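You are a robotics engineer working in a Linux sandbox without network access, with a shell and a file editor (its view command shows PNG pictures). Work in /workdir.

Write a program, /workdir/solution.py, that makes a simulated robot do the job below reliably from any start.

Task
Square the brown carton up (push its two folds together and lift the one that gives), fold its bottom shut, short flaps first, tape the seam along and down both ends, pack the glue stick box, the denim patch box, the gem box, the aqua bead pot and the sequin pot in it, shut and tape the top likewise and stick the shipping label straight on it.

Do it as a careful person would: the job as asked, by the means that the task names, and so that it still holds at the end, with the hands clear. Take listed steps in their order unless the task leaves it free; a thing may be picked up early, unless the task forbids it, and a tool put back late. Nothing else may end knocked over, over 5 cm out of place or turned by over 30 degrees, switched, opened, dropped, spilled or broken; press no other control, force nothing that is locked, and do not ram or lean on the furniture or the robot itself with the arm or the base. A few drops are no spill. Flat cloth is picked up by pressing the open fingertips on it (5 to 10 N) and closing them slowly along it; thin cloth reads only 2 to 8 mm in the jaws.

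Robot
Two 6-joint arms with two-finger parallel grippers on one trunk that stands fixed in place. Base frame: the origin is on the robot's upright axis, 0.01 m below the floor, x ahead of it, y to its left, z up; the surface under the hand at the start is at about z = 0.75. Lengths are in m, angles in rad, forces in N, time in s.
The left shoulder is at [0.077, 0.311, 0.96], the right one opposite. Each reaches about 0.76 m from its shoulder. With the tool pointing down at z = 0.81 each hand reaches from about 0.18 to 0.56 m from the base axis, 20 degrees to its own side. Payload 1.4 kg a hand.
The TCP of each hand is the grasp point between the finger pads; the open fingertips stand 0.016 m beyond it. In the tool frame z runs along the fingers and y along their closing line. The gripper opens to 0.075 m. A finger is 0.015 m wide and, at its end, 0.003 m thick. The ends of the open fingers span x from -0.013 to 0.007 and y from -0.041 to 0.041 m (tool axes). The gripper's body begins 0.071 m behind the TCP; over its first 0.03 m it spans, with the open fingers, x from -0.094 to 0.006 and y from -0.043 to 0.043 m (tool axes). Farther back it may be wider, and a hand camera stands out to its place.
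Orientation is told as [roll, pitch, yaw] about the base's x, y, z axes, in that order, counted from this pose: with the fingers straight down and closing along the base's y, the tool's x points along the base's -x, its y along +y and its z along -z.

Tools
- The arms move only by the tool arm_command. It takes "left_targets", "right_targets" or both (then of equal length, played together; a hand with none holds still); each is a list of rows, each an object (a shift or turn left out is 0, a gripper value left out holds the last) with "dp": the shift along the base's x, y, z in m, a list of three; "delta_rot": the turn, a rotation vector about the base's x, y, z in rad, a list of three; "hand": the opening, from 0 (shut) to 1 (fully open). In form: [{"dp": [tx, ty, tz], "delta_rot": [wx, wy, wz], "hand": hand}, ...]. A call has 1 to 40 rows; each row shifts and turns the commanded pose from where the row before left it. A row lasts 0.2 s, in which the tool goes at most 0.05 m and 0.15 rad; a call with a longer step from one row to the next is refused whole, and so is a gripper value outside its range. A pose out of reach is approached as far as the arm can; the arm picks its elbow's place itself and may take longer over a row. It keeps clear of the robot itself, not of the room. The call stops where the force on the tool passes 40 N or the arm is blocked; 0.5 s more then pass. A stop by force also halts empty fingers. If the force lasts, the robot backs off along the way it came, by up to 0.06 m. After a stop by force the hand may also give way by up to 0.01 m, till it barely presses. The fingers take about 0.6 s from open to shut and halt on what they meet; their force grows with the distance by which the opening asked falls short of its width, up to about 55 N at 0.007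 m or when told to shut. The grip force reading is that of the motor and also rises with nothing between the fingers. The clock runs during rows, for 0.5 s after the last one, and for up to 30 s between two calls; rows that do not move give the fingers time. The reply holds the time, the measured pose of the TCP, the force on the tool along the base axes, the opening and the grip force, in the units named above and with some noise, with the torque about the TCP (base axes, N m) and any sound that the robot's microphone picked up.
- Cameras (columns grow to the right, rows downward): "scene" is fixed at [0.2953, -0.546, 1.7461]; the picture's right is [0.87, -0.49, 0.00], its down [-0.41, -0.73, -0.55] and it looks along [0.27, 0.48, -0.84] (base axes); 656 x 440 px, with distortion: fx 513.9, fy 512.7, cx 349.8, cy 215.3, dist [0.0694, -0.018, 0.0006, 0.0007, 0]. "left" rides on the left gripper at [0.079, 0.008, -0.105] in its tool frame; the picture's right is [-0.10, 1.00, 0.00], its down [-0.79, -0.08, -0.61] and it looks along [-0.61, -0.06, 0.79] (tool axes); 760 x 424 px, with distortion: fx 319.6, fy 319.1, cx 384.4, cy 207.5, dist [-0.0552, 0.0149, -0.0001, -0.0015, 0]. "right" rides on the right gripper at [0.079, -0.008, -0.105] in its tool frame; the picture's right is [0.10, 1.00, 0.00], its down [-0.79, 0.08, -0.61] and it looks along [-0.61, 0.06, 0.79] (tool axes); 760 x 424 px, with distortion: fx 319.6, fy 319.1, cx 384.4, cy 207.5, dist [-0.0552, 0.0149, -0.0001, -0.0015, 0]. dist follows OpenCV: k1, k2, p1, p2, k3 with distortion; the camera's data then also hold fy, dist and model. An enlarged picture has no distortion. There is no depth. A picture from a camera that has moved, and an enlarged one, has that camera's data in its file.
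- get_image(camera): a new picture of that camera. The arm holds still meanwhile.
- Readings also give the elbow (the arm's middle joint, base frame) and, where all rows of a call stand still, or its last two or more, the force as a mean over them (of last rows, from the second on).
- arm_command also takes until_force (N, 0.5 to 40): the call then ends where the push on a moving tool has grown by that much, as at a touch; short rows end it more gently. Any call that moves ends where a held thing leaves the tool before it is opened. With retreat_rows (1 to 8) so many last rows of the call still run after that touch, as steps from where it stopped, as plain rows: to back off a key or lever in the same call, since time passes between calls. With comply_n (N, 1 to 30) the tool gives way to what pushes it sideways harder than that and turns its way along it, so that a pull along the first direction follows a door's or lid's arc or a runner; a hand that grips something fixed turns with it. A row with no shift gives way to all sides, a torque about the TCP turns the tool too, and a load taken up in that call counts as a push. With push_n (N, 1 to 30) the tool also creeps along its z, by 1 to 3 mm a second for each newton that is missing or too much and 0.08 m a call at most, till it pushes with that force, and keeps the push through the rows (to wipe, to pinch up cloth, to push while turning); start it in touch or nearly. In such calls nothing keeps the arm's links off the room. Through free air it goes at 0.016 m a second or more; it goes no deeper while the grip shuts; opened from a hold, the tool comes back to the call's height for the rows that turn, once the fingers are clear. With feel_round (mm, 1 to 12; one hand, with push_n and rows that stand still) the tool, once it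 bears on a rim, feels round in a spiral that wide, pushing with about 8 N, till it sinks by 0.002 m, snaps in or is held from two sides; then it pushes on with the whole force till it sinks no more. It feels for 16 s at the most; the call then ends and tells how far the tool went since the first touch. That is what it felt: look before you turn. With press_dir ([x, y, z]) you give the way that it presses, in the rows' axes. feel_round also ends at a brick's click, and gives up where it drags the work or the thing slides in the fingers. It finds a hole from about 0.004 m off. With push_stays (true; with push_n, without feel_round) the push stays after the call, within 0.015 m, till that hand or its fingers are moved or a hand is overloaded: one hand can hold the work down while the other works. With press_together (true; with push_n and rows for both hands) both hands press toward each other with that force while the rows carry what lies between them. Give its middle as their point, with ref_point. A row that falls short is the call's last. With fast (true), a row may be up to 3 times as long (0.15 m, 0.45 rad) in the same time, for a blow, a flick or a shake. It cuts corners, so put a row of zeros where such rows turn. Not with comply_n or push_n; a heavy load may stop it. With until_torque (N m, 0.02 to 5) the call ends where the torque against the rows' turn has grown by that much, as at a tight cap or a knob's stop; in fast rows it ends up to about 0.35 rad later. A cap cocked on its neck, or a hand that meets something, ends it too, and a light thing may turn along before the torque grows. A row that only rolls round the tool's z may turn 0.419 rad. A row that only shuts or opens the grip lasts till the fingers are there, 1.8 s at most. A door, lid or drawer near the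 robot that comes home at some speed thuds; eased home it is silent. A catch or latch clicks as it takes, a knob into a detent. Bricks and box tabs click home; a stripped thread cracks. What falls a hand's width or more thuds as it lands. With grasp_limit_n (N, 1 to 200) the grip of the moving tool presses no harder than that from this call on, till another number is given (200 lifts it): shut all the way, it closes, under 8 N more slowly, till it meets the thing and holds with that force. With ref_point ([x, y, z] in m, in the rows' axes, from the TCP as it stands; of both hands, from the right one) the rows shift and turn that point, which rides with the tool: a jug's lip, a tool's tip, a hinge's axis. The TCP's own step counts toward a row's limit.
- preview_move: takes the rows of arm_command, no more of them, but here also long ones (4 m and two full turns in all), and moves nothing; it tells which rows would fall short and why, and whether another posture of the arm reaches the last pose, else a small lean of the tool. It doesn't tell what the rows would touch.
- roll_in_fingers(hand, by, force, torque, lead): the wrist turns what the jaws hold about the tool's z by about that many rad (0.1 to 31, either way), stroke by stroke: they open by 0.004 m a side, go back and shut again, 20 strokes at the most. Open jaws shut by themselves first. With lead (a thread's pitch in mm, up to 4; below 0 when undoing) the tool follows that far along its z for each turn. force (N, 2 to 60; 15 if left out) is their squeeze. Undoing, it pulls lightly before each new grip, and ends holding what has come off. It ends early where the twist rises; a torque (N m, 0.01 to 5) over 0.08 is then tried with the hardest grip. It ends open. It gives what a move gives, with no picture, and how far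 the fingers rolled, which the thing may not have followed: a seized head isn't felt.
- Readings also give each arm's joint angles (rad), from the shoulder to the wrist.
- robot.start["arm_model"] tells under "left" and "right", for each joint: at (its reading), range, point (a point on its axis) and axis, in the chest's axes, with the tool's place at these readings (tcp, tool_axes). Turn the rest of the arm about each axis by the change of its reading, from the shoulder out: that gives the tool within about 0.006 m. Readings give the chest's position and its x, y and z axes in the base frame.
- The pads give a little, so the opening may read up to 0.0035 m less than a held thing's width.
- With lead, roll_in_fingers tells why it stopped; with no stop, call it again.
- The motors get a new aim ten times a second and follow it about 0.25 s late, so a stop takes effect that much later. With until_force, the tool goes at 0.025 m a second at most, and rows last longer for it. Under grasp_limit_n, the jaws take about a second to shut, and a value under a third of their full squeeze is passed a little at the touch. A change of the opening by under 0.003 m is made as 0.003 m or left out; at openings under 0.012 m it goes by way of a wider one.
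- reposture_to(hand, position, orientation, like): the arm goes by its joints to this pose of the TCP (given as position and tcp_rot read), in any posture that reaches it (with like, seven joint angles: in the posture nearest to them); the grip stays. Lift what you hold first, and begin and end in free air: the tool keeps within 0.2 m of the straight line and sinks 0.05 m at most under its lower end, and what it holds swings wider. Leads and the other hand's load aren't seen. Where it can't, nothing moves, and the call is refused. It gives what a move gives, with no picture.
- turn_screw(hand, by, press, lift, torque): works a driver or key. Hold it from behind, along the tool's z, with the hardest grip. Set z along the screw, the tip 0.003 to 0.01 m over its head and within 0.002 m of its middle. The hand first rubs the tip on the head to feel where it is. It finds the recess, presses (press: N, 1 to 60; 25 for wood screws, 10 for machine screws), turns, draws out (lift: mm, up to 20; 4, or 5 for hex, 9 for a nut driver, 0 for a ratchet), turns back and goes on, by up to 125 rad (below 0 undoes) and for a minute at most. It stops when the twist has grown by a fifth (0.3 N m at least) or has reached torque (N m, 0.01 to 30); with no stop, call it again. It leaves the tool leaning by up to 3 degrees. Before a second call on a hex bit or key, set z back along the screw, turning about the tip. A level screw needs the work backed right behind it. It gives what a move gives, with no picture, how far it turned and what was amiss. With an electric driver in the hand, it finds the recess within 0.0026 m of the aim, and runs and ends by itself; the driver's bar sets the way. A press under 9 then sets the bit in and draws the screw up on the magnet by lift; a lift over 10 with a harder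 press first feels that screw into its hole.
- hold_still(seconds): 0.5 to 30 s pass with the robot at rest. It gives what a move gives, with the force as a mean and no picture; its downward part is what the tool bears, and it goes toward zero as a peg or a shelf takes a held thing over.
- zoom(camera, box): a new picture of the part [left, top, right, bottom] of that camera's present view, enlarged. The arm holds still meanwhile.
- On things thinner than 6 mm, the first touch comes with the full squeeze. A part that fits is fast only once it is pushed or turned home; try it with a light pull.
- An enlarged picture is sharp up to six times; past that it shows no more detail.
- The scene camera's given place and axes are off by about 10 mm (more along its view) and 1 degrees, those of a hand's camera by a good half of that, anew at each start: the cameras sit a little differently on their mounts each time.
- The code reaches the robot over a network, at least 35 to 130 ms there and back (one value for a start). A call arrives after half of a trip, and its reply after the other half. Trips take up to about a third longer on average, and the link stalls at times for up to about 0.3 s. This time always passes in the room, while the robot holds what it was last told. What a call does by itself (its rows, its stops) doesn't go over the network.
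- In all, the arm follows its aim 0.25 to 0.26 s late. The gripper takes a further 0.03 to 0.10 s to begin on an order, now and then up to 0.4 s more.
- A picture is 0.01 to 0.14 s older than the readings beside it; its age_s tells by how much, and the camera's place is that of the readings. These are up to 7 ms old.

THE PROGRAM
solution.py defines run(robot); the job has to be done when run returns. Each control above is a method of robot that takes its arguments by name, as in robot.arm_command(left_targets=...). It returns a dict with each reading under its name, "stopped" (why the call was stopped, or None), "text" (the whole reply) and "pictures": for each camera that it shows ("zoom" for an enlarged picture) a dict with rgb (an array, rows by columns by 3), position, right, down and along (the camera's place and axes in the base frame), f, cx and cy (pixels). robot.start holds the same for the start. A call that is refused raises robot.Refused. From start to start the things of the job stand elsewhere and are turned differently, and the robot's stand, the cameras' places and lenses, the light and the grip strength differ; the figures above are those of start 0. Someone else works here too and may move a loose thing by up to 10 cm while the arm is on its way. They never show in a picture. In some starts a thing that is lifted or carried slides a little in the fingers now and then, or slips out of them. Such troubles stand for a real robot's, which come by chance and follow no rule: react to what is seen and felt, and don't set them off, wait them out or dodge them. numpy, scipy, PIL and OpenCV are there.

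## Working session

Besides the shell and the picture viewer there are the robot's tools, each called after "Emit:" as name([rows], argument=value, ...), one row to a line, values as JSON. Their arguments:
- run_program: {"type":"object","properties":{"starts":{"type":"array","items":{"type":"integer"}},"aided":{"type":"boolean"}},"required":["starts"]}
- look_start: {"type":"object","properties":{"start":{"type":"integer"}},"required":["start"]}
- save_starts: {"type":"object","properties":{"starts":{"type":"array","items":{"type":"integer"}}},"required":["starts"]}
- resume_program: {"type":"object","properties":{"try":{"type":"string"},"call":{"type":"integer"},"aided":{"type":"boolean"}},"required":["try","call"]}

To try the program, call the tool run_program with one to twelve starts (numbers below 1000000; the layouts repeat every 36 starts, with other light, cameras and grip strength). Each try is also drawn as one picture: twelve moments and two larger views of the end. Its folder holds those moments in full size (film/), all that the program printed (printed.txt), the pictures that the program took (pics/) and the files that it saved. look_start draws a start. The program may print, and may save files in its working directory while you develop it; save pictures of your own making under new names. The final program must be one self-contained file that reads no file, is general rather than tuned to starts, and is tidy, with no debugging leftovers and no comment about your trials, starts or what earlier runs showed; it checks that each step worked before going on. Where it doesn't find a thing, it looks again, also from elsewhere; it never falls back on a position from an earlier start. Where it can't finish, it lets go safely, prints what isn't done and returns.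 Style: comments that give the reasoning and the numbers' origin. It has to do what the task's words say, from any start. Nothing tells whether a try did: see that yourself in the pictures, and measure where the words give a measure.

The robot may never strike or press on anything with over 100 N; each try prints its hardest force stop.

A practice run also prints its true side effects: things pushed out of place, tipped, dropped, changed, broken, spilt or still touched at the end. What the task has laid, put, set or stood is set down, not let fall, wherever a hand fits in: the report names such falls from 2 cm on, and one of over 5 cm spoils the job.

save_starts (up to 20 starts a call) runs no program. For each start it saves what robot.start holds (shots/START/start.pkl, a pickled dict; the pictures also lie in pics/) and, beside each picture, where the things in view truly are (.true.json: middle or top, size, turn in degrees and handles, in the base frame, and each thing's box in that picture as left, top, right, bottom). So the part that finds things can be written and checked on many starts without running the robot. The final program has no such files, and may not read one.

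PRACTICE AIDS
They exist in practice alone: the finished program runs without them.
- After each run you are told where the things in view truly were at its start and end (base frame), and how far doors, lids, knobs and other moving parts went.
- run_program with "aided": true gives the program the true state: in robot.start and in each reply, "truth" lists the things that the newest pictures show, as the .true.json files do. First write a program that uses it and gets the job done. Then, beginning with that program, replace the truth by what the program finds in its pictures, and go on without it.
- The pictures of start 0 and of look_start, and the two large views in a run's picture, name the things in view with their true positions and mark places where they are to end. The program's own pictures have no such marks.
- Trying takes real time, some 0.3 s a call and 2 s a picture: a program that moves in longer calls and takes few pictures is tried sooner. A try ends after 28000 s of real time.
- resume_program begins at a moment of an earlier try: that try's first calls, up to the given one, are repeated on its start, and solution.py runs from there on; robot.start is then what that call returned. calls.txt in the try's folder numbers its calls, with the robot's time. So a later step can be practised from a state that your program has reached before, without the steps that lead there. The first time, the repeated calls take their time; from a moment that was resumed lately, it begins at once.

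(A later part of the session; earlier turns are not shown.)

```bash
cd /workdir; cat dev/k75_flaps.py dev/k80_tape.py
```

```text
# ----------------------------------------------------------------------------
# Folding the flaps
# ----------------------------------------------------------------------------
# Angles in degrees through which the jaws lead a flap. It stays at about the last.
OUTWARD, INWARD, APART = (-18, -36, -54, -26), (17, 34, 50, 30), (-4, -14, -24, -8)


def plan_bend(bench, walls, angles):
    """`walls` gives, for one hand or both, the wall whose upper flap it bends."""
    carton, end = bench.carton, bench.carton.up
    states = [carton] * 2 + [carton.changed(flaps={(end, tuple(walls.values())): angle * DEG}) for angle in (*angles, angles[-1])]
    if angles[0] > 0:  # the flap's edges then square the carton
        states[3:] = [state.sheared(np.clip(state.corner, 86 * DEG, 94 * DEG)) for state in states[3:]]
    grips, cost = flap_grips(LONG if FRONT_WALL in walls.values() else SHORT)
    off = vec(np.r_[0.045, np.zeros(len(states) - 2), 0.045], 0, 0)
    options = {side: (stacked([state.flap_frames()[end, wall] for state in states]) @ grips[:, None].shifted(off), cost) for side, wall in walls.items()}
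    score, plan = bench.weigh(options, dict.fromkeys(walls, FLAP_OPENING), [state.boxes() for state in states], alone=True)
    return score, (plan, states[-1])


def bend_flaps(bench, choices, angles):
    """Bend flaps in the jaws, which neither shoves nor shears the carton."""
    arms = bench.arms
    plan, bent = approach(bench, CARTON, "bend a flap", lambda: [plan_bend(bench, walls, angles) for walls in choices], FLAP_OPENING)
    grip_flaps(bench, plan)
    bench.carton = bent
    # The crease's moment would lift that end of the carton with about 1 N.
    arms.move(step_of(plan, 2), speed=0.04, push=dict.fromkeys(plan, -3 * (angles[0] > 0) * EZ))
    arms.move({side: stroke[3:-2] for side, stroke in plan.items()}, speed=0.04)
    arms.move(step_of(plan, -2), speed=0.04, push=dict.fromkeys(plan, ZERO))
    arms.jaws(dict.fromkeys(plan, FLAP_OPENING))
    arms.move(step_of(plan, -1), speed=0.1)
    find_carton(bench)


def flap_pushes(frames):
    """Ways for shut fingertips to follow a flap's outer face through its `frames`, and their costs."""
    follow = frames[-1].turn_to(frames) * vec(0, 0.3)[:, None, None, None]
    turned = (rot(follow) @ ATTITUDES[:, None]).reshape(-1, len(frames), 3, 3)
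    strokes = Pose(frames @ (0.064, 0, -CARD / 2), turned) @ Pose(-TIP)
    return strokes, 1 - dot(turned[..., 2], frames.R[..., 2]).mean(-1)


def plan_fold(bench, depth):
    """To stay in, a short flap has to be pushed far into the carton."""
    carton, end = bench.carton.sheared(np.pi / 2), bench.carton.up
    angles = np.linspace(carton.flaps[end, SHORT_WALLS], depth, 7)
    states = [carton.changed(flaps={(end, SHORT_WALLS): pair}) for pair in (angles[0] - 22 * DEG, *angles)]
    frames = {side: stacked([state.flap_frames()[end, wall] for state in states]) for side, wall in carton.left_to_right(SHORT_WALLS).items()}
    boxes = [state.boxes() for state in states[1:2] + states[1:]]
    score, plan = bench.weigh({side: flap_pushes(frames[side]) for side in SIDES}, dict.fromkeys(SIDES, 0), boxes)
    return score, (plan, frames, carton.changed(flaps={(end, SHORT_WALLS): 85 * DEG}))


def fold_pair(bench, depth):
    """Fold both short flaps at once, so that the two pushes cancel and the carton stays where it is."""
    arms = bench.arms
    plan, frames, folded = approach(bench, CARTON, "fold the short flaps", lambda: [plan_fold(bench, depth)], 0)
    before = bench.carton
    for k, force in enumerate((0, 2, 3, 4, 4.5, 5, 6), 1):  # a short flap's crease yields at 4.8 N
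        arms.move(step_of(plan, k), speed=0.06, push={side: force * frames[side].R[k, :, 2] for side in SIDES})
        if sum((arms.aim[side].p - arms.pose(side).p) @ frames[side].R[k, :, 2] for side in SIDES) > 0.035:
            break  # a long flap is in their way
    else:
        bench.carton = folded
        bench.wait(30)
    arms.move({side: plan[side][k:0:-1] for side in SIDES}, speed=0.1, push=dict.fromkeys(SIDES, ZERO))
    find_carton(bench, before)


def near_and_far(carton):
    return sorted(LONG_WALLS, key=lambda wall: -carton.walls().p[wall] @ carton.lid.R[:, 1])


def plan_tuck(bench):
    """The left jaws start the far long flap, while the right tip holds its short flap down: 10 degrees proud, it would jam."""
    end, wall, short = bench.carton.up, near_and_far(bench.carton)[1], bench.carton.left_to_right(SHORT_WALLS)[RIGHT]
    carton = bench.carton.changed(flaps={(end, short): 95 * DEG})
    states = [carton] * 2 + [carton.changed(flaps={(end, wall): max(angle * DEG, carton.flaps[end, wall])}) for angle in (18, 36)]
    grips, cost = flap_grips(LONG)
    off = vec(0.045, 0, 0, 0)
    folds = stacked([state.flap_frames()[end, wall] for state in states]) @ grips[:, None].shifted(vec(off, 0, 0))
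    across, attitude = grid((-0.04, -0.025, 0.025, 0.04), range(len(ATTITUDES)))
    tips = carton.flap_frames()[end, short] @ vec(0.052, across[:, None], -CARD / 2 - off)
    holds = Pose(tips, ATTITUDES[attitude, None]) @ Pose(-TIP)
    score, plan = bench.weigh({LEFT: (folds, cost), RIGHT: (holds, 0.3 * tilt(ATTITUDES[attitude]) ** 2)},
                              {LEFT: 0.02, RIGHT: 0}, [state.boxes() for state in states])
    return score, (plan, states[-1])


def shut_flap(bench, wall, side):
    """Push a long flap shut and keep it pressed down. The other hand has hold of the carton and pushes back."""
    arms, carton, end, brace = bench.arms, bench.carton, bench.carton.up, OTHER[side]
    angles = np.linspace(carton.flaps[end, wall], 89 * DEG, 13)
    states = [carton.changed(flaps={(end, wall): angle}) for angle in np.r_[angles[0] - 25 * DEG, angles]]
    frames = stacked([state.flap_frames()[end, wall] for state in states])
    plan = bench.choose("shut a long flap", {side: flap_pushes(frames)}, {side: 0}, [state.boxes() for state in states[1:2] + states[1:]])
    bench.travel(step_of(plan, 0), {side: 0})
    for k in range(1, len(states)):
        push = min(4 * (k - 1), 7.5) * frames.R[k, :, 2]  # a long flap's crease yields at 7.5 N
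        arms.move(step_of(plan, k), speed=0.05, push={side: push, brace: (*-0.9 * push[:2], arms.push[brace][2])})
        # A tip that trails slides toward the crease, where it needs ever more force.
        if k < len(states) - 2:
            arms.settle(side, tolerance=0.004, tries=2)
        require(length(arms.pose(side).p - arms.aim[side].p) < 0.016, "the fingertip slid off its place on a long flap")
    arms.press({side: -HOLD_FORCE * EZ})
    bench.carton = states[-1]


def fold_long_flaps(bench):
    arms, end = bench.arms, bench.carton.up
    plan, tucked = approach(bench, CARTON, "fold a long flap", lambda: [plan_tuck(bench)], {LEFT: FLAP_OPENING, RIGHT: 0})
    before, (near, far) = bench.carton, near_and_far(bench.carton)
    arms.move({RIGHT: plan[RIGHT][1]}, speed=0.05, push={RIGHT: -1.5 * EZ})
    grip_flaps(bench, {LEFT: plan[LEFT]})
    arms.move({LEFT: plan[LEFT][2:]}, speed=0.04, push={LEFT: -3 * EZ})
    arms.move({RIGHT: plan[RIGHT][0]}, speed=0.1, push={RIGHT: ZERO})
    bench.carton = tucked
    shut_flap(bench, near, RIGHT)
    arms.move({LEFT: plan[LEFT][2]}, speed=0.05, push={LEFT: ZERO})
    arms.jaws({LEFT: FLAP_OPENING})
    bench.carton = bench.carton.changed(flaps={(end, far): max(16 * DEG, before.flaps[end, far])})
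    arms.move({LEFT: plan[LEFT][2].shifted(0.05 * bench.carton.flap_frames().R[end, far, :, 0])}, speed=0.1)
    shut_flap(bench, far, LEFT)
    bench.wait(20)
    bench.carton = before.changed(flaps={(end, LONG_WALLS): 53 * DEG})
    arms.move({side: arms.aim[side].shifted(0.065 * EZ - 0.03 * before.walls().R[wall, :, 2])
               for side, wall in zip(SIDES, (far, near))}, speed=0.06, push=dict.fromkeys(SIDES, ZERO))
    find_carton(bench, before)


# ----------------------------------------------------------------------------
# The tape gun
# ----------------------------------------------------------------------------
HANDLE_WIDTH, HANDLE_OPENING = 0.022, 0.05
# For taping the hand has to hold the gun the other way round than it can take it from where it lies.
CARRY_GRIPS = Pose((-0.09, -0.027, 0.024), down(0, np.arange(-10, 31, 5) * DEG))
TAPING_GRIP = Pose((-0.08, -0.027, 0.024), down(np.pi, 0))


def take_gun(bench, grips, *destinations):
    def plans():
        strokes = stacked([bench.places[GUN] @ grips @ Pose(-0.06 * EZ)] + [place @ grips for place in (bench.places[GUN], *destinations)], 1)
        score, plan = bench.without(GUN).weigh({RIGHT: (strokes, tilt(grips.R) ** 2)}, {RIGHT: HANDLE_OPENING}, alone=True)
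        return [(score, (plan,))]

    plan, = approach(bench, GUN, "take the tape gun", plans, HANDLE_OPENING)
    bench.take(RIGHT, GUN, plan[RIGHT][1], HANDLE_WIDTH, 200)


def check_gun_in_hand(bench):
    """See how the gun sits. The pads fix it across the handle, but it may slide and swing between them."""
    bench.check_hold(RIGHT)
    (_, pose, origin), (parts, inside, outside, _) = bench.held[RIGHT], LOOKS[GUN]
    views, hand = bench.views(RIGHT), bench.arms.pose(RIGHT)
    x, quality = fit_outline(views, lambda x: hand @ nudge(x) @ pose @ parts[:1], (0.008, 0.002, 0.006, 0.01, 0.06, 0.01), inside, outside,
                             reaches=(40, 30, 20, 10, 5, 5))
    if quality > GOOD_FIT:
        bench.note_hold(RIGHT, GUN, nudge(x) @ pose, origin)


def park_gun(bench):
    """Lay the gun crosswise at the right, out of the way and where the hand can take it either way round."""
    x, y, yaw = grid(np.arange(0.3, 0.53, 0.02), np.arange(-0.6, -0.35, 0.02), np.arange(-180, 180, 10) * DEG)
    places = planar(x, y, bench.table, yaw) @ Pose(-TAPING_GRIP.p * (1, 1, 0))
    points, others = places[:, None] @ GUN_SHAPE.balls()[:, :3], bench.without(GUN)
    cost = (((x - 0.39) / 0.1) ** 2 + excess(points[..., 1].max(-1), -0.45, 0.08) + crowding(others, points, 0.06)
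            + excess(bench.carton.boxes().distance(points).min(-1), 0.1, -0.04) + footing(bench, places @ GUN_CENTRE + 0.03 * EX))
    grips = stacked([TAPING_GRIP, *CARRY_GRIPS[2::5]])
    plan = others.choose("park the tape gun", {RIGHT: (places[:, None] @ grips, cost)}, {RIGHT: HANDLE_OPENING})
    place = plan[RIGHT][0] @ TAPING_GRIP.inv()
    take_gun(bench, CARRY_GRIPS, place)
    if bench.gun_home is None:
        bench.gun_home = bench.held[RIGHT][2]
    bench.set_down(RIGHT, place)


def return_gun(bench):
    home = bench.gun_home
    take_gun(bench, CARRY_GRIPS, home)
    bench.set_down(RIGHT, home)
    has_moved(bench, GUN, [RIGHT])
    require((home.gap(bench.places[GUN]) < (0.02, 0.15)).all(), "the tape gun is not back in its place")


def gun_on_lid(x, z, lean):
    return Pose(vec(x, 0, z), rot(-EY, lean) @ axes(EY, -EZ)) @ Pose(-ROLLER)


# The roller's way in the lid's frame: x, z, lean of the gun in degrees, and push along x and z.
END = LONG / 2 + CARD + ROLLER_RADIUS
ROLL_FORCE, HOLD_FORCE, PIN_FORCE = 5.0, 12.0, 19.0
UP_FIRST_END = [(-END - 0.035, -0.048, 40, 0, 0), (-END - 0.004, -0.05, 40, 0, 0), (-END, -0.052, 40, ROLL_FORCE, 0),
                (-END, -0.006, 40, ROLL_FORCE, 0), (-END, -0.006, 40, 0, 0), (-END + 0.002, 0.014, 25, 0, 0)]
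FIRST_HALF = [(-0.116, 0.014, 10, 0, 0), (-0.114, 0.0125, 10, 0, -ROLL_FORCE), (-0.015, 0.0125, 10, 0, -ROLL_FORCE)]
SECOND_HALF = [(0.05, 0.0125, 10, 0, -ROLL_FORCE), (0.118, 0.0125, 0, 0, -ROLL_FORCE), (0.118, 0.0125, 0, 0, 0)]
DOWN_LAST_END = [(END + 0.006, 0.016, -30, 0, 0), (END + 0.008, -0.012, -54, 0, 0), (END, -0.012, -54, 0, 0),
                 (END, -0.012, -54, -ROLL_FORCE, 0), (END, -0.062, -54, -ROLL_FORCE, 0)]
CUT = [(END, -0.07, -50, -2, 0), (END + 0.006, -0.07, -22, -2, 0)]
CLEAR = [(END + 0.03, -0.06, -22, 0, 0), (END + 0.03, 0.045, -12, 0, 0), (0.0, 0.05, 15, 0, 0)]


def gun_stroke(bench, way):
    x, z, lean = np.transpose(way)[:3]
    return bench.carton.lid @ gun_on_lid(x, z, lean * DEG) @ bench.held[RIGHT][1].inv()


def roll_tape(bench, way):
    for pose, (*_, along, up) in zip(gun_stroke(bench, way), way):
        bench.arms.move({RIGHT: pose}, speed=0.025 if along or up else 0.05, push={RIGHT: bench.carton.lid.R @ (along, 0, up)})
        bench.check_hold(RIGHT)


def plan_beside_gun(bench, way, holds, cost, opening):
    """The best of the left hand's `holds` on the lid (poses of its fingertips) while the gun goes its `way`."""
    gun = gun_stroke(bench, way[:1] + way)
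    strokes = bench.carton.lid @ holds[:, None].shifted(vec(0, 0, np.r_[0.05, np.zeros(len(way))])) @ Pose(-TIP)
    return bench.weigh({RIGHT: (gun[None], 0), LEFT: (strokes, cost)}, {LEFT: opening, RIGHT: HANDLE_WIDTH}, sway=0.04)


def plan_straddle(bench):
    lean, twist, face = grid(np.arange(0, 60, 5) * DEG, np.arange(-20, 21, 10) * DEG, (0, np.pi))
    holds = Pose((0.06, 0, 0), rot(EZ, twist) @ rot(EY, lean) @ rot(EZ, face) @ TOOL_DOWN)
    return plan_beside_gun(bench, FIRST_HALF, holds, (lean - 0.5) ** 2 + twist**2, FULL_OPENING)


def plan_pin(bench):
    """A fingertip pins the carton to the table; near a corner it would only be a pivot."""
    x, attitude = grid((0.0, 0.05, 0.08, 0.105), range(len(ATTITUDES)))
    holds = Pose(vec(x, -0.066, 0), ATTITUDES[attitude])
    return plan_beside_gun(bench, SECOND_HALF[-1:] + DOWN_LAST_END[::2] + CUT[1:] + CLEAR[:2], holds, 0.5 * tilt(holds.R) ** 2 + (x / 0.08) ** 2, 0)


def as_taping(bench):
    """The bench as it will be, with the flaps down and the gun in the hand."""
    held = {RIGHT: (GUN, TAPING_GRIP.inv(), None), **bench.held}
    return bench.without(GUN).supposing(carton=bench.carton.changed(flaps={bench.carton.up: np.pi / 2}), held=held,
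                                        load={LEFT: NO_BALLS, RIGHT: GUN_SHAPE.at(held[RIGHT][1]).balls()})


def rate_taping(bench):
    bench = as_taping(bench)
    first_end = bench.weigh({RIGHT: (gun_stroke(bench, UP_FIRST_END)[None], 0)}, {RIGHT: HANDLE_WIDTH}, alone=True)
    return first_end[0] + plan_straddle(bench)[0] + plan_pin(bench)[0]


def tape_seam(bench):
    """Up the right end, along the seam and down the left end, while the left hand holds the flaps down and steadies the carton."""
    arms = bench.arms
    take_gun(bench, TAPING_GRIP[None])

    def plans():
        (score, hold), (more, pin) = plan_straddle(as_taping(bench)), plan_pin(as_taping(bench))
        return [(score + more, ({RIGHT: gun_stroke(bench, UP_FIRST_END), LEFT: hold[LEFT].shifted(0.02 * EZ)}, hold[LEFT], pin[LEFT]))]

    _, hold, pin = approach(bench, CARTON, "tape the seam", plans, {LEFT: FULL_OPENING})
    check_gun_in_hand(bench)
    ajar, shut = bench.carton, as_taping(bench).carton
    arms.move({LEFT: hold[1]}, speed=0.05, push={LEFT: -HOLD_FORCE * EZ})
    bench.carton = shut
    roll_tape(bench, UP_FIRST_END + FIRST_HALF)
    arms.press({LEFT: ZERO})
    arms.move({LEFT: hold[0]})
    bench.rest(LEFT)
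    roll_tape(bench, SECOND_HALF)
    bench.travel({LEFT: pin[0]}, {LEFT: 0})
    arms.move({LEFT: pin[1]}, speed=0.05)
    arms.press({LEFT: -PIN_FORCE * EZ}, rows=6)
    roll_tape(bench, DOWN_LAST_END + CUT + CLEAR[:2])
    arms.press({LEFT: ZERO})
    arms.move({LEFT: pin[0]})
    bench.rest(LEFT)
    roll_tape(bench, CLEAR[2:])
    bench.set_down(RIGHT, bench.held[RIGHT][2])
    find_carton(bench, ajar)


def tape_holds(bench):
    """Whether the flaps are down and the tape shows along the seam and down both ends."""
    lid = bench.carton.lid
    views = bench.look(lid.p - 0.02 * EZ, {LEFT: lid.R @ (1, 0.2, 0.7), RIGHT: lid.R @ (-1, 0.2, 0.7)}, 0.33)
    return (bench.carton.flaps[bench.carton.up] == np.pi / 2).all()
```

```bash
cd /workdir; cat dev/k85_pack.py dev/k90_label.py
```

```text
# ----------------------------------------------------------------------------
# Packing
# ----------------------------------------------------------------------------
ITEM_GRIP = 12.0
# Two rows along the carton. The fingers' roots leave no room to set anything nearer to a long wall.
SLOTS = {"aqua bead pot": (-0.087, -0.034), "gem box": (-0.074, 0.036), "sequin pot": (-0.03, -0.034),
         "glue stick box": (0.03, 0.037), "denim patch box": (0.056, -0.033)}


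def carton_floor(bench):
    return Pose(vec(*bench.carton.lid.p[:2], bench.table + 2 * CARD), bench.carton.lid.R)


def plan_packing(bench, name):
    (long, wide, high), (x, y), floor = ITEM_SIZES[name], SLOTS[name], carton_floor(bench)
    turn, lean, roll, along, inward = grid(np.arange(0, 360, 20 if long == wide else 180) * DEG, np.arange(-20, 41, 5) * DEG, np.linspace(-1, 1, 7) * (12 if long == wide else 18) * DEG,
                                          
                                           np.unique(np.linspace(-1, 1, 7) * (long / 2 - 0.014) * (long > wide)), vec(3, 8, 13) * DEG)
    grip = Pose(vec(along, 0, max(0.02, high - 0.012)), down(0, lean))

    def rolled(angle, opening):
        """The jaws may close at a slant, since the thing rights itself; the lower fingertip has to stay over the ground."""
        return grip.turned(angle[:, None] * EX).shifted(np.outer(np.maximum(TIP[2] + 0.002 + opening / 2 * np.abs(angle) - grip.p[:, 2], 0), EZ))

    pick = bench.places[name] @ planar(0, 0, 0, turn) @ rolled(roll, FULL_OPENING)
    put = floor @ planar(x, y, 0, np.pi) @ rolled(-np.sign(y) * inward, wide)
    # On the way in, hand and camera keep to the middle; up there the arm reaches only with a leaning hand.
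    aside = 0.6 * unit(floor.inv() @ ARM_ROOT[LEFT])[1]
    entry = [floor @ Pose(vec(-0.09 * np.sin(a), -0.07 * b, z), down(np.pi, a, b))
             for a, b, z in ((np.maximum(lean, 0.65), aside, 0.215), (np.maximum(lean, 0.3), 0.6 * aside, 0.11))]
    strokes = stacked([pick.shifted(0.05 * EZ), pick, *entry, put.shifted(0.04 * EZ), put], 1)
    cost = (roll / 0.2) ** 2 + (along / 0.06) ** 2 + lean**2 + (inward / 0.25) ** 2
    score, plan = bench.weigh({LEFT: (strokes, cost)}, {LEFT: wide - 0.01}, touched=(CARTON, name, BOARD), alone=True)
    return score, (plan,)


def draw_nearer(bench, name):
    """Drag a thing that is too far to grip toward the left arm, with a fingertip pressed on it."""
    def plans():
        place, (long, wide, high) = bench.places[name], ITEM_SIZES[name]
        toward = unit((ARM_ROOT[LEFT] - place.p) * (1, 1, 0))
        tips = place @ vec(0, 0, high) + np.outer((0, 0, 0.07, 0.07), toward) + np.outer((0.04, 0, 0, 0.04), EZ)
        score, plan = bench.weigh({LEFT: (Pose(tips, ATTITUDES[:, None]) @ Pose(-TIP), tilt(ATTITUDES) ** 2)}, {LEFT: 0}, touched=(name, BOARD), alone=True)
        return [(score, (plan,))]

    stroke = approach(bench, name, f"reach the {name}", plans, 0)[0][LEFT]
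    bench.arms.settle(LEFT)
    bench.arms.move({LEFT: stroke[1]}, speed=0.04, push={LEFT: -3 * EZ})
    bench.arms.move({LEFT: stroke[2]}, speed=0.04)
    bench.arms.move({LEFT: stroke[3]}, speed=0.06, push={LEFT: ZERO})
    find(bench, name, stroke[2].p)


def pack_item(bench, name):
    arms, wide = bench.arms, ITEM_SIZES[name][1]
    stroke = approach(bench, name, f"pack the {name}", lambda: [plan_packing(bench, name)], min(wide + 0.026, FULL_OPENING))[0][LEFT]
    bench.take(LEFT, name, stroke[1], wide - 0.001, ITEM_GRIP)
    bench.travel({LEFT: stroke[2]})
    arms.move({LEFT: stroke[3:5]}, speed=0.06)
    arms.settle(LEFT, tolerance=0.003, tries=2)
    arms.move({LEFT: stroke[5]}, speed=0.04)
    bench.check_hold(LEFT)
    arms.jaws({LEFT: wide + 0.008})
    bench.packed.append(bench.forget_hold(LEFT))
    arms.move({LEFT: stroke[4:1:-1]}, speed=0.08)
    find_carton(bench)


def rate_putting(bench, name):
    """How well a thing would go in, if it lay within easy reach."""
    return plan_packing(bench.supposing(places={name: planar(0.42, 0.38, bench.table + 0.05, np.pi / 2)}), name)[0]


def rate_packing(bench):
    return plan_bend(bench, bench.carton.left_to_right(SHORT_WALLS), OUTWARD)[0] + sum(rate_putting(bench, name) for name in SLOTS) / 2


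def pack(bench):
    if not bench.packed:
        bring_carton(bench, TOP, rate_packing, lambda x, y, yaw: ((x - 0.42) / 0.05) ** 2 + (y / 0.08) ** 2 + ((yaw - 40) / 30) ** 2)
    if bench.carton.flaps[TOP, SHORT_WALLS].max() > -12 * DEG:
        # The hand with its camera is nearly as long as the carton, so the short flaps have to make way.
        bend_flaps(bench, [bench.carton.left_to_right(SHORT_WALLS)], OUTWARD)
    for _ in range(2 * len(SLOTS)):
        scores = {name: plan_packing(bench, name)[0] for name in SLOTS if name in bench.places}
        if not scores:
            break
        name = min(scores, key=scores.get)
        if scores[name] > rate_putting(bench, name) + 3 and length((bench.places[name].p - ARM_ROOT[LEFT])[:2]) > 0.5:
            draw_nearer(bench, name)
        else:
            pack_item(bench, name)
    bench.look(carton_floor(bench).p, {RIGHT: EZ}, 0.36)
    require(len(bench.packed) == len(SLOTS), "not all things are in the carton")


# ----------------------------------------------------------------------------
# The label
# ----------------------------------------------------------------------------
LABEL_OPENING, LABEL_GRIP, LABEL_PRESS = 0.025, 25.0, 6.0
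LABEL_BITE = 0.014  # so far the jaws reach over the 0.024 that stand out from the feeder
LABEL_PITCH = 15 * DEG  # level fingers would bring the wrist onto the table
LABEL_HANG = LABEL_LONG - LABEL_BITE
HANGING_LABEL = Boxes.spanning((-0.04, 0.05, -0.035, 0.035, -0.004, 0.004)).at(Pose(-0.02 * EZ, rot(EY, 25 * DEG)))
# The label droops from the jaws. It lands on its far edge, and the jaws come down round that edge by these angles.
LAYING = vec(45, 32, 20, 10, 4) * DEG


def laying_stroke(goal, tips):
    """The fingertips' poses `tips` on the label, led to where the label lies at `goal`, and then drawn off it."""
    arc = vec(LABEL_HANG * (1 - 0.99 * np.cos(LAYING)), 0, 0.99 * LABEL_HANG * np.sin(LAYING))
    off = np.r_[np.zeros(len(arc)), 1][:, None] * (0.008 * EZ - 0.03 * tips.R[..., None, :, 2])
    return goal @ Pose(tips.p[..., None, :] + np.vstack([arc, arc[-1]]) + off, (rot(EY, 20 * DEG) @ tips.R)[..., None, :, :]) @ Pose(-TIP)


def label_places(bench):
    """Lengthwise on a long flap, clear of the seam."""
    return [bench.carton.lid @ planar(0, y, 0, turn) for y in (-0.044, 0.044) for turn in (0, np.pi)]


def plan_taking_label(bench):
    """The best scored plan for taking the label in a grip with which it can also be laid."""
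    slant, face = grid(np.arange(-50, 51, 5) * DEG, (-1, 1))
    tips = Pose(vec(LABEL_BITE - LABEL_LONG / 2, -0.022 * np.sin(slant), 0), rot(EZ, slant) @ axes(EX, face[:, None] * EY))
    pitched = Pose(tips.p, rot(EY, LABEL_PITCH) @ tips.R)[:, None].shifted([(-0.04, 0, 0.004), ZERO, (-0.015, 0, 0.075)])
    taking, plans = bench.places[FEEDER] @ LABEL_ON_FEEDER @ pitched @ Pose(-TIP), []
    for goal in label_places(bench):
        laying = laying_stroke(goal, tips)
        strokes = Pose(np.hstack([taking.p, laying.p]), np.hstack([taking.R, laying.R]))
        plans.append(bench.weigh({RIGHT: (strokes, 2 * slant**2)}, {RIGHT: 0.012}, touched=(CARTON, FEEDER), alone=True))
    return min(plans, key=lambda scored: scored[0])


def dabs(goal, places, opening):
    """Ways for the left hand to come over and onto each of the places along the label in turn, and their costs."""
    tips = goal @ vec(np.repeat(places, 2), 0, np.resize((0.022, 0), 2 * len(places)))
    crosswise = ATTITUDES[:, 2, 1] ** 2 + (ATTITUDES[..., 1] @ goal.R[:, 0]) ** 2
    return Pose(tips, ATTITUDES[:, None]) @ Pose(-TIP), tilt(ATTITUDES) ** 2 + (opening > 0) * 100 * crosswise


def plan_laying(bench, goal):
    bench, stroke = bench.supposing(load=dict.fromkeys(SIDES, NO_BALLS)), laying_stroke(goal, bench.label_grip)
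    score, plan = bench.weigh({RIGHT: (stroke[None], 0)}, {RIGHT: 0.012}, alone=True)
    more, hold = bench.weigh({RIGHT: (stroke[None, [-2] * 5 + [-1]], 0), LEFT: dabs(goal, (0.042, 0.018, -0.006), 0)}, {RIGHT: 0.012, LEFT: 0}, sway=0.03)
    return score + more, (plan, goal, hold[LEFT])


def grip_on_label(bench, hand):
    tips = (bench.places[FEEDER] @ LABEL_ON_FEEDER).inv() @ hand @ Pose(TIP)
    return Pose(tips.p * (1, 1, 0), rot(-EY, LABEL_PITCH) @ tips.R)


def rate_labelling(bench):
    score, plan = plan_taking_label(bench)
    holding = bench.supposing(label_grip=grip_on_label(bench, plan[RIGHT][1]))
    return score + min(plan_laying(holding, goal)[0] for goal in label_places(bench))


def look_at_feeder(bench, eyes):
    """The feeder's place as the label on it shows it; None if no label is there."""
    label = bench.places[FEEDER] @ LABEL_ON_FEEDER
    views = sum((bench.look(label.p, {RIGHT: label.R @ eye}, 0.24) for eye in eyes), [])
    place, quality = fit_place(views, LOOKS[FEEDER][0], bench.places[FEEDER], *LOOKS[FEEDER][1:3], height=0.004)
    return place if quality > GOOD_FIT else None


def take_label(bench):
    """Pinch the label off its feeder."""
    arms, eyes = bench.arms, ((-0.7, 0.7, 1), (-0.7, -0.7, 1), (-1, 0, 0.5))
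    place = look_at_feeder(bench, eyes)
    if place is None:
        find(bench, FEEDER, bench.places[FEEDER].p)
        raise Failed("the label was not where it had been seen")
    bench.places[FEEDER], label = place, place @ LABEL_ON_FEEDER
    stroke = bench.decide("take the label", [plan_taking_label(bench)])[RIGHT]
    bench.travel({RIGHT: stroke[0]}, {RIGHT: LABEL_OPENING})
    arms.move({RIGHT: stroke[0].toward(stroke[1], 0.5)}, speed=0.04)
    arms.settle(RIGHT)
    arms.move({RIGHT: stroke[1]}, speed=0.03)
    arms.settle(RIGHT, tries=2)
    arms.jaws({RIGHT: 0}, grasp_limit_n=LABEL_GRIP)
    bench.label_grip = grip_on_label(bench, arms.pose(RIGHT))
    arms.move({RIGHT: stroke[2]}, speed=0.04)
    bench.load[RIGHT] = HANGING_LABEL.at(stroke[1].inv() @ label).balls()
    bench.views(RIGHT)


def dab(bench, stroke):
    """Press spot by spot, since rubbing would drag the carton along. The last press stays."""
    for k in range(0, len(stroke), 2):
        bench.arms.move({LEFT: stroke[max(k - 2, 0):k + 1:2]}, speed=0.06, push={LEFT: ZERO})
        bench.arms.move({LEFT: stroke[k + 1]}, speed=0.03, push={LEFT: -LABEL_PRESS * EZ})


def stick_label(bench):
    arms = bench.arms
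    if bench.label_grip is None:
        if rate_labelling(bench) > 6:
            bring_carton(bench, None, rate_labelling, wish_to_stay(bench))
        bench.rest(LEFT)
        take_label(bench)
    plan, goal, hold = approach(bench, CARTON, "stick the label on", lambda: [plan_laying(bench, goal) for goal in label_places(bench)], 0)
    stroke = plan[RIGHT]
    arms.settle(RIGHT)
    arms.move({RIGHT: stroke[1:-1]}, speed=0.03)
    bench.load[RIGHT] = NO_BALLS
    bench.travel({LEFT: hold[0].shifted(0.03 * EZ)}, {LEFT: 0})
    dab(bench, hold)
    # The glue clings to the lower finger, which is drawn out from under the label while that is held.
    arms.move({RIGHT: stroke[-2].shifted(0.004 * EZ)}, {RIGHT: 0.012}, speed=0.01)
    arms.move({RIGHT: stroke[-1]}, speed=0.02)
    bench.label_grip = None
    arms.move({LEFT: hold[-2].shifted(0.03 * EZ)}, speed=0.06, push={LEFT: ZERO})
    bench.rest(RIGHT)
    for opening in (0.016, 0.054):
        row = bench.choose("press the label on", {LEFT: dabs(goal, np.linspace(0.046, -0.046, 5), opening)}, {LEFT: opening})[LEFT]
        bench.travel({LEFT: row[0].shifted(0.02 * EZ)}, {LEFT: opening})
        dab(bench, row)
        arms.move({LEFT: row[-2].shifted(0.02 * EZ)}, speed=0.06, push={LEFT: ZERO})
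    find_carton(bench)
```

```bash
cd /workdir; cat dev/Q; cat dev/Z; dev/Z 66 1 4 3 11 0 7 | cut -c1-260
```

```text
#!/bin/bash
W=${W:-230} /workdir/dev/P "$@" | grep -v repo | sed -E 's/ r\[[-0-9 ]*\]//g; s/ w\.0//g; s/ W=[0-9.]*$//; s/\| seen.*//'
#!/bin/bash
# Z run starts : stops by step
r=$1; shift
for s in "$@"; do echo -n "== $s "; awk '/^> STEP/{st=$3} /!!/{t=$0; sub(/.*!! */,"",t); gsub(/heard: (rip|snap)(, (rip|snap))*/,"",t); if(t~/[a-z]/){k=(t~/robot.s body/)?"body":(t~/other arm/)?"arm":(t~/force on the/)?"force":(t~/thud/)?"thud":(t~/left the tool/)?"lost":substr(t,1,70); printf "%s%s:%s ",st,$1,k}}' /workdir/runs/$(printf %03d $r)_start$s/log.txt | cut -c1-${W:-300}; echo; done | grep .
== 1 3#413:right hand out of reach, approached as far as the arm can: row 1 (row  3#433:right hand out of reach, approached as far as the arm can: row 1 (row  3#453:right hand out of reach, approached as far as the arm can: row 1 (row  
== 4 5#400:right hand out of reach, approached as far as the arm can: row 1 (row  5#435:body 5#437:body 5#470:body 5#472:body 
== 3 8#672:left hand out of reach, approached as far as the arm can: row 1 (row 1 
== 11 3#135:body 4#239:arm 7#514:body 7#533:body 7#552:body 
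== 0 8#678:body 9#760:arm 9#800:arm 9#804:arm 
== 7 5#507:body 12#1088:force 
```

```bash
cd /workdir; dev/T 66 1 4 11 0 | cut -c1-200; ls runs* tries* 2>/dev/null | tail -5; ls
```

```text
== 1 0#0 1#76 2#94 3#291 
> #305 has_moved carton
> #319 C moved d[3 5 -2] r0 c2 f-12@2 | seen d[-3 -4 2] r0 c-2 f15@2 BAD 
> #319 has_moved carton
> #376 has_moved carton
> #387 has_moved carton
>P While folding the short bottom flaps: a move was cut short (out of reach).
>P While folding the short bottom flaps: a move was cut short (out of reach).
>P While folding the short bottom flaps: a move was cut short (out of reach).
> GAVE UP 3
== 4 0#0 1#76 2#96 3#137 4#237 5#342 
> #81 has_moved tape gun
> #183 has_moved carton
> #195 has_moved carton
> #237 C moved d[-27 25 1] r4 c-2 f-8@3 | seen d[0 2 -1] r2 c-3 f-67@1 BAD 
> #347 has_moved tape gun
>P While taping the bottom: a move was cut short (out of reach).
> #425 C moved d[-151 230 -26] r63 c0 f3@6 | seen d[84 40 26] r63 c-1 f-3@6 BAD the carton can't be made out
>P While taping the bottom: a move was cut short (out of reach).
> #460 C moved d[0 0 -26] r37 c-0 f-0@0 | seen d[0 0 26] r37 c0 f0@0 BAD the carton can't be made out
>P While taping the bottom: a move was cut short (out of reach).
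> GAVE UP 5
== 11 0#0 1#76 2#93 3#132 4#212 5#334 6#409 7#435 
>P While folding the long bottom flaps: a move was cut short (out of reach).
> #339 has_moved tape gun
> #477 locate sequin pot False [1 -1 0] 0
> #481 has_moved sequin pot
>P While packing: a move was cut short (out of reach).
>P While packing: a move was cut short (out of reach).
>P While packing: a move was cut short (out of reach).
> GAVE UP 7
== 0 0#0 1#74 2#90 3#129 4#243 5#321 6#397 7#423 8#664 9#722 
> #140 has_moved carton
> #219 C moved d[-3 1 1] r1 c2 f39@1 | seen d[9 3 -1] r2 c-2 f-37@1 BAD 
> #243 C moved d[-3 2 1] r0 c-2 f15@3 | seen d[4 1 -1] r0 c0 f-15@3 BAD 
> #326 has_moved tape gun
> #434 has_moved carton
> #445 has_moved carton
> #515 locate gem box False [50 -32 -1] 1
> #519 has_moved gem box
> #579 locate aqua bead pot False [-1 -4 -1] 0
> #583 has_moved aqua bead pot
> #588 has_moved aqua bead pot
> #618 locate sequin pot False [0 -4 -1] 0
> #622 has_moved sequin pot
> #627 locate sequin pot False [5 2 -1] 0
> #633 has_moved sequin pot
>P While folding the short top flaps: a move was cut short (out of reach).
> #698 C moved d[14 30 0] r22 c-1 f107@5 | seen d[3 0 0] r0 c-0 f-94@7 BAD 
>P While folding the long top flaps: a move was cut short (out of reach).
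>P While folding the long top flaps: a move was cut short (out of reach).
>P While backing off: a move was cut short (out of reach).
>P While folding the long top flaps: the fingertip slid off its place on a long flap.
> GAVE UP 9
066_start3
066_start30
066_start4
066_start7
066_start9
dev
pics
runs
shots
solution.py
start0
```

```bash
cd /workdir; cat dev/P; grep -n -E '^#(40[5-9]|41[0-6]) ' runs/066_start1/log.txt | cut -c1-520; echo; grep -n -E '^#(36[5-9]|37[0-9]|38[0-9]|39[0-9]|40[0-1]) ' runs/066_start4/log.txt | cut -c1-330
```

```text
#!/bin/bash
# P run start from to : log lines between two call numbers
cd /workdir; awk -v a=$3 -v b=$4 '/^#[0-9]+/{n=substr($1,2)+0} n>=a&&n<=b' runs/$(printf %03d $1)_start$2/log.txt | grep -v -E "${X:-get_|hold t=}" | sed -E "s/ arm_ t=[0-9.]+//; s/ +/ /g; s/\[ /[/g; s/ (bb|fb|lb|rb)=90//g; s/ t90//; s/ W=90\.[0-9]//; s/ hand out of reach, approached as far as the arm can//; s/0\.([0-9])/.\1/g" | cut -c1-${W:-260}
403:#405 arm_ t=700.9 | L[0.268 0.459 1.02 ] e[-2 -1  0] r[0 1 0] F[4 2 4] w75.0
404:#406 arm_ t=703.2 | R[ 0.347 -0.191  1.081] e[ 0  0 -2] r[0 0 0] F[3 4 4] w40.0
405:#407 arm_ t=705.8 | R[0.338 0.024 1.017] e[-2  0 -6] r[-1  1  0] F[9 9 6] w40.0
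406:#408 hold t=706.9 | L[0.267 0.457 1.02 ] e[-3 -3  0] r[0 1 0] F[4 2 4] w75.0 | R[0.339 0.025 1.019] e[-1  1 -4] r[0 0 0] F[9 8 6] w40.0
407:#410 arm_ t=712.0 | R[ 0.269 -0.462  1.017] e[-1 -2 -3] r[0 0 0] F[ 5 -3  3] w40.0
408:#411 arm_ t=715.8 | L[0.339 0.122 1.086] e[ 1 -2  0] r[ 0  0 -1] F[-3  5 -5] w75.0
409:#412 arm_ t=719.2 | R[ 0.346 -0.191  1.081] e[ 0 -1 -3] r[0 0 0] F[ 0 -1 -4] w40.0
410:#413 arm_ t=720.6 | R[ 0.346 -0.191  1.082] e[ 1 -1 -1] r[0 0 0] F[1 1 2] w75.0  !! right hand out of reach, approached as far as the arm can: row 1 (row 1: the arm can't take that pose from this posture; short by 0.0 m and 0.052 rad)
412:#414 arm_ t=721.8 | L[0.34  0.122 1.087] e[ 2 -2  1] r[0 0 0] F[-2  4 -4] w75.0
413:#415 repo t=722.5 | L[0.341 0.122 1.087] e[0 1 0] r[0 0 0] F[0 0 1] w75.0
414:#416 arm_ t=723.7 | R[ 0.35  -0.187  1.095] e[ 4  3 13] r[ 0 -1  0] F[-4 -3 -6] w75.0

377:#365 arm_ t=708.0 | R[ 0.645 -0.362  1.001] e[ 0 -1 -3] r[0 0 0] F[-4  2 -1] w21.9
378:#366 arm_ t=709.6 | R[ 0.625 -0.337  0.994] e[ 0  0 -9] r[1 2 0] F[12 -5 -8] w21.9
379:#367 arm_ t=710.8 | R[ 0.624 -0.336  0.994] e[ 1 -3 -7] r[ 0  2 -1] F[ 14 -10  -6] w21.9 C[0.365, -0.182, 0.886] y-50 t90 bb=90 fb=90 lb=90 rb=90 W=89.7
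380:#368 arm_ t=713.6 | R[ 0.622 -0.333  1.038] e[ 0  1 -8] r[1 1 0] F[  4  -5 -10] w21.9 C[0.364, -0.18, 0.886] y-50 t89 bb=90 fb=90 lb=90 rb=90 W=89.7  !! heard: rip, rip
381:#369 arm_ t=715.0 | R[ 0.623 -0.334  1.042] e[ 0 -1 -4] r[0 0 0] F[-1  1 -8] w21.9 C[0.366, -0.184, 0.886] y-50 t90 bb=89 fb=90 lb=90 rb=90 W=89.7
382:#370 arm_ t=717.2 | R[ 0.597 -0.304  1.088] e[  0  -1 -12] r[1 2 0] F[10 -4 -4] w21.9
383:#371 arm_ t=719.4 | R[ 0.558 -0.26   1.121] e[ 1 -4  0] r[ 0  0 -1] F[ 9 -5 -1] w21.9
384:#372 arm_ t=720.5 | R[ 0.563 -0.266  1.101] e[  7 -12 -19] r[-3  0 -2] F[ 1 -3  0] w21.9 C[0.366, -0.184, 0.886] y-50 t90 bb=90 fb=90 lb=90 rb=90 W=89.7  !! heard: rip
385:#373 arm_ t=725.6 | R[ 0.523 -0.232  1.11 ] e[ 31 -54 -10] r[-12  -8 -11] F[ 13 -10  -1] w21.9 C[0.361, -0.173, 0.886] y-51 t88 bb=90 fb=90 lb=90 rb=90 W=89.7  !! heard: rip
386:#374 arm_ t=727.1 | L[ 0.388 -0.074  0.954] e[-6 -1 11] r[ 0 -1  1] F[-3  4 -4] w75.1 C[0.291, -0.094, 0.878] y-55 t85 bb=90 fb=90 lb=90 rb=90 W=87.7
387:#375 arm_ t=728.2 | L[ 0.391 -0.077  0.988] e[-2 -4 -4] r[1 0 0] F[-10  10  -7] w75.1 C[0.243, -0.09, 0.837] y-60 t66 bb=90 fb=90 lb=90 rb=90 W=88.0  !! heard: snap
388:#376 arm_ t=732.9 | L[0.268 0.458 1.019] e[-2 -2 -1] r[0 1 0] F[6 2 3] w75.1 C[0.245, -0.087, 0.839] y-59 t67 bb=90 fb=90 lb=90 rb=90 W=88.3
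389:#377 arm_ t=736.5 | R[ 0.458 -0.142  1.082] e[  8 -13 -38] r[-5  4 -3] F[ 9 -3 -1] w21.9 C[0.256, -0.075, 0.845] y-51 t69 bb=90 fb=90 rb=90 W=88.3
390:#378 arm_ t=741.5 | R[ 0.406 -0.079  1.112] e[ 20 -26 -16] r[-8 -3 -6] F[11 -2  1] w21.9 C[0.273, -0.047, 0.855] y-35 t76 bb=90 fb=90 lb=90 rb=90 W=88.3
391:#379 arm_ t=742.7 | R[ 0.397 -0.067  1.141] e[ 11 -14  13] r[ 0 -4 -4] F[ 2 -2 -7] w21.9 C[0.283, -0.024, 0.86] y-21 t81 bb=90 fb=90 lb=90 rb=90 W=88.3
392:#380 arm_ t=746.9 | L[0.266 0.457 1.019] e[-4 -3 -1] r[0 1 0] F[5 2 3] w0.0 C[0.284, -0.021, 0.86] y-20 t82 bb=90 fb=90 lb=90 rb=90 W=88.3
393:#381 arm_ t=750.9 | L[ 0.435 -0.009  0.987] e[ 2 -1  1] r[0 0 0] F[-7  4 -1] w0.0 C[0.284, -0.021, 0.86] y-20 t82 bb=90 fb=90 rb=90 W=88.4
394:#382 arm_ t=752.9 | L[ 0.422 -0.012  0.962] e[-12  -5  25] r[-3  5  0] F[ 2  2 14] w0.0 C[0.282, -0.024, 0.86] y-22 t81 bb=90 fb=90 rb=90 W=92.1
395:#383 arm_ t=754.6 | L[0.411 0.002 0.923] e[-23   9 -14] r[ 5 12  4] F[ 1 -1 27] w0.0 C[0.283, -0.018, 0.86] y-18 t83 bb=90 fb=90 rb=90 W=92.1
396:#384 arm_ t=758.0 | R[0.316 0.033 1.148] e[ 8 -8 26] r[ 2 -5 -2] F[ 1 -7 -4] w21.9
397:#385 arm_ t=761.0 | R[0.266 0.093 1.095] e[ 3 -1 45] r[ 1 -9  1] F[ 1 -1  9] w21.9
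398:#386 arm_ t=762.3 | R[0.28  0.078 1.082] e[12 -9 32] r[-1 -8 -1] F[ 4  4 -1] w21.9
399:#387 arm_ t=763.5 | R[0.287 0.057 1.05 ] e[ 18 -31  -1] r[-8 -4 -7] F[-1  0  0] w21.9
400:#388 arm_ t=766.5 | R[0.297 0.055 1.033] e[ 28 -33  32] r[ -5  -9 -10] F[-2 -1  8] w21.9
401:#389 arm_ t=768.1 | R[0.303 0.044 1.043] e[ 28 -36  41] r[ -1  -8 -11] F[1 1 2] w21.9
402:#390 arm_ t=772.5 | R[ 0.351 -0.015  1.056] e[ 27 -37  13] r[ -6  -6 -11] F[4 4 0] w21.9
403:#391 arm_ t=773.9 | R[ 0.343 -0.008  1.06 ] e[ 35 -48   6] r[ -8  -6 -13] F[  6 -15  -1] w21.9 C[0.283, -0.017, 0.86] y-18 t83 bb=90 fb=90 rb=90 W=91.9
404:#392 arm_ t=777.1 | R[ 0.351 -0.021  1.126] e[ 21 -36 -36] r[-12   0  -9] F[  0  -2 -12] w21.9
405:#393 arm_ t=778.8 | L[ 0.411 -0.005  0.941] e[-23   2   4] r[ 0 10  1] F[-4  4  1] w0.0 C[0.287, -0.014, 0.862] y-15 t84 bb=90 fb=90 rb=90 W=90.0
406:#394 arm_ t=780.0 | L[ 0.428 -0.012  0.993] e[-5 -4  6] r[-2  2 -1] F[-1  0 -4] w0.0 C[0.288, 0.013, 0.862] y0 t91 bb=90 fb=90 rb=90 W=88.8
407:#395 arm_ t=784.2 | L[0.269 0.458 1.018] e[-1 -2 -2] r[0 0 0] F[6 3 3] w0.0 C[0.288, 0.013, 0.862] y0 t91 bb=90 fb=90 lb=90 rb=90 W=88.8
408:#396 arm_ t=790.3 | R[ 0.493 -0.179  1.145] e[ 1  0 -6] r[0 1 0] F[-9  2 -7] w21.9 C[0.287, 0.015, 0.862] y2 t92 bb=90 fb=90 lb=90 rb=90 W=88.8
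409:#397 arm_ t=796.7 | R[ 0.368 -0.599  0.796] e[-5  1 -6] r[1 1 0] F[ 0  0 -1] w21.9
410:#398 arm_ t=798.5 | R[ 0.379 -0.602  0.767] e[ 6 -2  5] r[ 0 -2 -1] F[-1  0  2] w21.9 C[0.287, 0.015, 0.861] y2 t92 bb=90 fb=90 lb=90 rb=90 W=88.8
411:#399 arm_ t=799.7 | R[ 0.379 -0.602  0.766] e[ 6 -2  5] r[ 0 -2 -1] F[0 0 5] w21.9
412:#400 arm_ t=801.5 | R[ 0.38  -0.601  0.767] e[ 7 -1  6] r[ 0 -3 -1] F[0 0 0] w46.7  !! right hand out of reach, approached as far as the arm can: row 1 (row 1: the arm can't take that pose from this posture; short by 0.0 m and 0.07 rad)
414:#401 arm_ t=802.7 | L[0.268 0.458 1.018] e[-2 -2 -2] r[0 1 0] F[6 3 3] w0.0
```

```bash
cd /workdir; grep -n -E '^#(35[5-9]|36[0-4]) |^> #3[4-6]' runs/066_start4/log.txt | cut -c1-250; for s in 19 3 28 7 0 11 22 14; do echo "== $s"; awk '/^> STEP/{st=$3} (st==5||st==10) && /rip/ {print}' runs/066_start$s/log.txt | sed -E 's/ arm_ t=[0-9.]+//; s/ +/ /g; s/\[ /[/g; s/C\[.*!!//; s/w21\.[0-9]//; s/heard: //; s/rip/r/g' | cut -c1-120 | head -4; done
```

```text
346:> #342 C (0.432,-0.124,40) up0 c89 53,88,53,88 2,-1,-2,0 | moved d[-7 -2  1] r2 c3 f11@3 | seen d[ 4 -1 -1] r0 c-1 f-7@3  
355:> #347 has_moved tape gun
365:#355 arm_ t=688.4 | R[ 0.373 -0.601  0.763] e[-2 -2 -1] r[0 0 0] F[ 1 -1  3] w50.0 C[0.366, -0.183, 0.886] y-50 t90 W=89.6
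366:#356 arm_ t=689.5 | R[ 0.374 -0.6    0.763] e[ 0 -1 -1] r[0 0 1] F[0 1 4] w21.9
367:#357 arm_ t=691.5 | R[ 0.375 -0.598  0.806] e[ 0  1 -3] r[0 0 1] F[-1  0 -9] w21.9 C[0.366, -0.183, 0.886] y-50 t90 rb=88 W=89.6
371:#358 arm_ t=697.4 | R[ 0.643 -0.362  0.999] e[ 0 -1 -4] r[1 0 0] F[-11   5  -2] w21.9 C[0.366, -0.183, 0.886] y-50 t90 bb=53 fb=53 rb=88 W=89.6
372:#359 arm_ t=701.9 | L[ 0.393 -0.077  1.013] e[ 0 -4  1] r[0 0 0] F[-5  8 -3] w75.1 C[0.366, -0.183, 0.886] y-50 t90 bb=53 fb=53 lb=88 rb=88 W=89.6
373:#360 hold t=703.0 | L[ 0.394 -0.077  1.013] e[ 0 -4  1] r[0 0 0] F[-4  6 -2] w75.1 | R[ 0.642 -0.361  1.   ] e[ 0  0 -4] r[0 0 0] F[-11   4  -2] w21.9
374:#362 hold t=704.3 | L[ 0.394 -0.077  1.013] e[ 0 -4  1] r[0 0 0] F[-4  6 -3] w75.1 | R[ 0.642 -0.361  1.   ] e[ 0  0 -4] r[0 0 0] F[-11   4  -3] w21.9
375:> #363 gun roller [ 1  0 -7] handle err [ 7  4 -1]
376:#364 arm_ t=706.8 | L[ 0.391 -0.072  0.951] e[-3  1  9] r[1 0 0] F[ 1 -1 20] w74.5 C[0.367, -0.183, 0.886] y-50 t90 bb=89 fb=90 lb=90 rb=90 W=89.7
== 19
#415 | R[0.653 -0.229 0.997] e[1 -3 -5] r[0 0 -1] F[19 -7 -6]   r
#416 | R[0.654 -0.229 1.037] e[2 -2 -11] r[0 0 0] F[3 -6 -10]  !! r
#420 | R[0.579 -0.154 1.118] e[1 -1 -4] r[0 1 0] F[4 -2 8]   r
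#421 | R[0.511 -0.087 1.121] e[5 -4 -1] r[-1 -1 -1] F[10 1 3]  !! r, r
== 3
#351 | R[0.655 -0.247 0.995] e[0 -2 -5] r[0 0 -1] F[15 -7 -6]  !! r
#352 | R[0.656 -0.245 1.037] e[2 -1 -9] r[0 1 0] F[4 -5 -10]  !! r
#356 | R[0.576 -0.182 1.115] e[3 -2 -5] r[0 0 -1] F[5 -1 7]   r
#357 | R[0.498 -0.121 1.119] e[4 -2 -1] r[-1 -2 -1] F[7 0 2]  !! r, r
== 28
#340 | R[0.64 -0.215 0.997] e[1 0 -4] r[0 1 0] F[17 -6 -8]  I[0.411, -0.038, 0.929] y139 bb=90 fb=90 lb=91 rb=90 W=92.0 
#341 | R[0.641 -0.214 1.038] e[1 2 -9] r[0 1 0] F[4 -4 -10]  I[0.41, -0.038, 0.929] y139 bb=90 fb=90 lb=91 rb=90 W=92.0 
#344 | R[0.562 -0.148 1.119] e[-1 1 -4] r[0 1 0] F[11 -1 0]  !! r
#346 | R[0.492 -0.084 1.124] e[5 -2 2] r[-1 -3 -1] F[7 0 2]  I[0.41, -0.039, 0.929] y139 bb=90 fb=90 lb=91 rb=90 W=92.0 
== 7
#465 | R[0.662 -0.224 0.988] e[0 -3 -4] r[0 0 -1] F[20 -7 -7]  !! r
#466 | R[0.664 -0.223 1.03 ] e[2 -2 -8] r[0 0 0] F[7 -5 -9]  !! r
#470 | R[0.584 -0.158 1.11 ] e[3 -2 -2] r[0 0 0] F[4 -2 7]   r
#471 | R[0.509 -0.099 1.112] e[5 -5 0] r[-1 -2 -1] F[9 -1 4]  !! r, r
== 0
#352 | R[0.661 -0.272 1.039] e[1 -3 -7] r[0 1 -1] F[5 -4 -10]  !! r, r
#356 | R[0.585 -0.199 1.12 ] e[2 0 0] r[0 0 0] F[3 -1 6]   r
#357 | R[0.515 -0.135 1.124] e[4 -3 3] r[-1 -2 -1] F[9 -1 3]  !! r, r
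#361 | R[0.466 -0.09 1.125] e[3 -2 5] r[0 -2 -1] F[7 0 4]  !! r, r, r
== 11
#363 | R[0.671 -0.166 0.985] e[2 -1 -4] r[0 0 -1] F[18 -5 -6]   r
#364 | R[0.672 -0.165 1.025] e[3 0 -10] r[0 1 0] F[5 -4 -11]  !! r
#368 | R[0.586 -0.105 1.105] e[2 0 -4] r[1 1 0] F[6 -1 5]  !! r
#369 | R[0.507 -0.053 1.109] e[5 -4 0] r[-1 -2 -1] F[9 2 2]  !! r, r
== 22
#328 | R[0.682 -0.2 0.986] e[0 -3 -5] r[0 0 -1] F[22 -6 -7]   r
#329 | R[0.683 -0.199 1.026] e[1 -2 -11] r[0 1 -1] F[6 -4 -10]  !! r
#333 | R[0.599 -0.137 1.109] e[3 -1 -3] r[0 0 -1] F[1 -2 4]  !! r
#334 | R[0.521 -0.083 1.113] e[5 -5 1] r[-1 -2 -1] F[10 0 2]   r, r
== 14
#343 | R[0.669 -0.208 0.997] e[1 -2 -6] r[0 1 -1] F[21 -6 -7]  !! r
#344 | R[0.67 -0.206 1.041] e[2 0 -7] r[0 0 0] F[5 -3 -10]  !! r
#347 | R[0.588 -0.144 1.119] e[0 -1 -5] r[0 0 0] F[12 0 -4]  !! r
#349 | R[0.513 -0.085 1.123] e[5 -4 1] r[0 -2 -1] F[7 -1 3]  !! r, r
```

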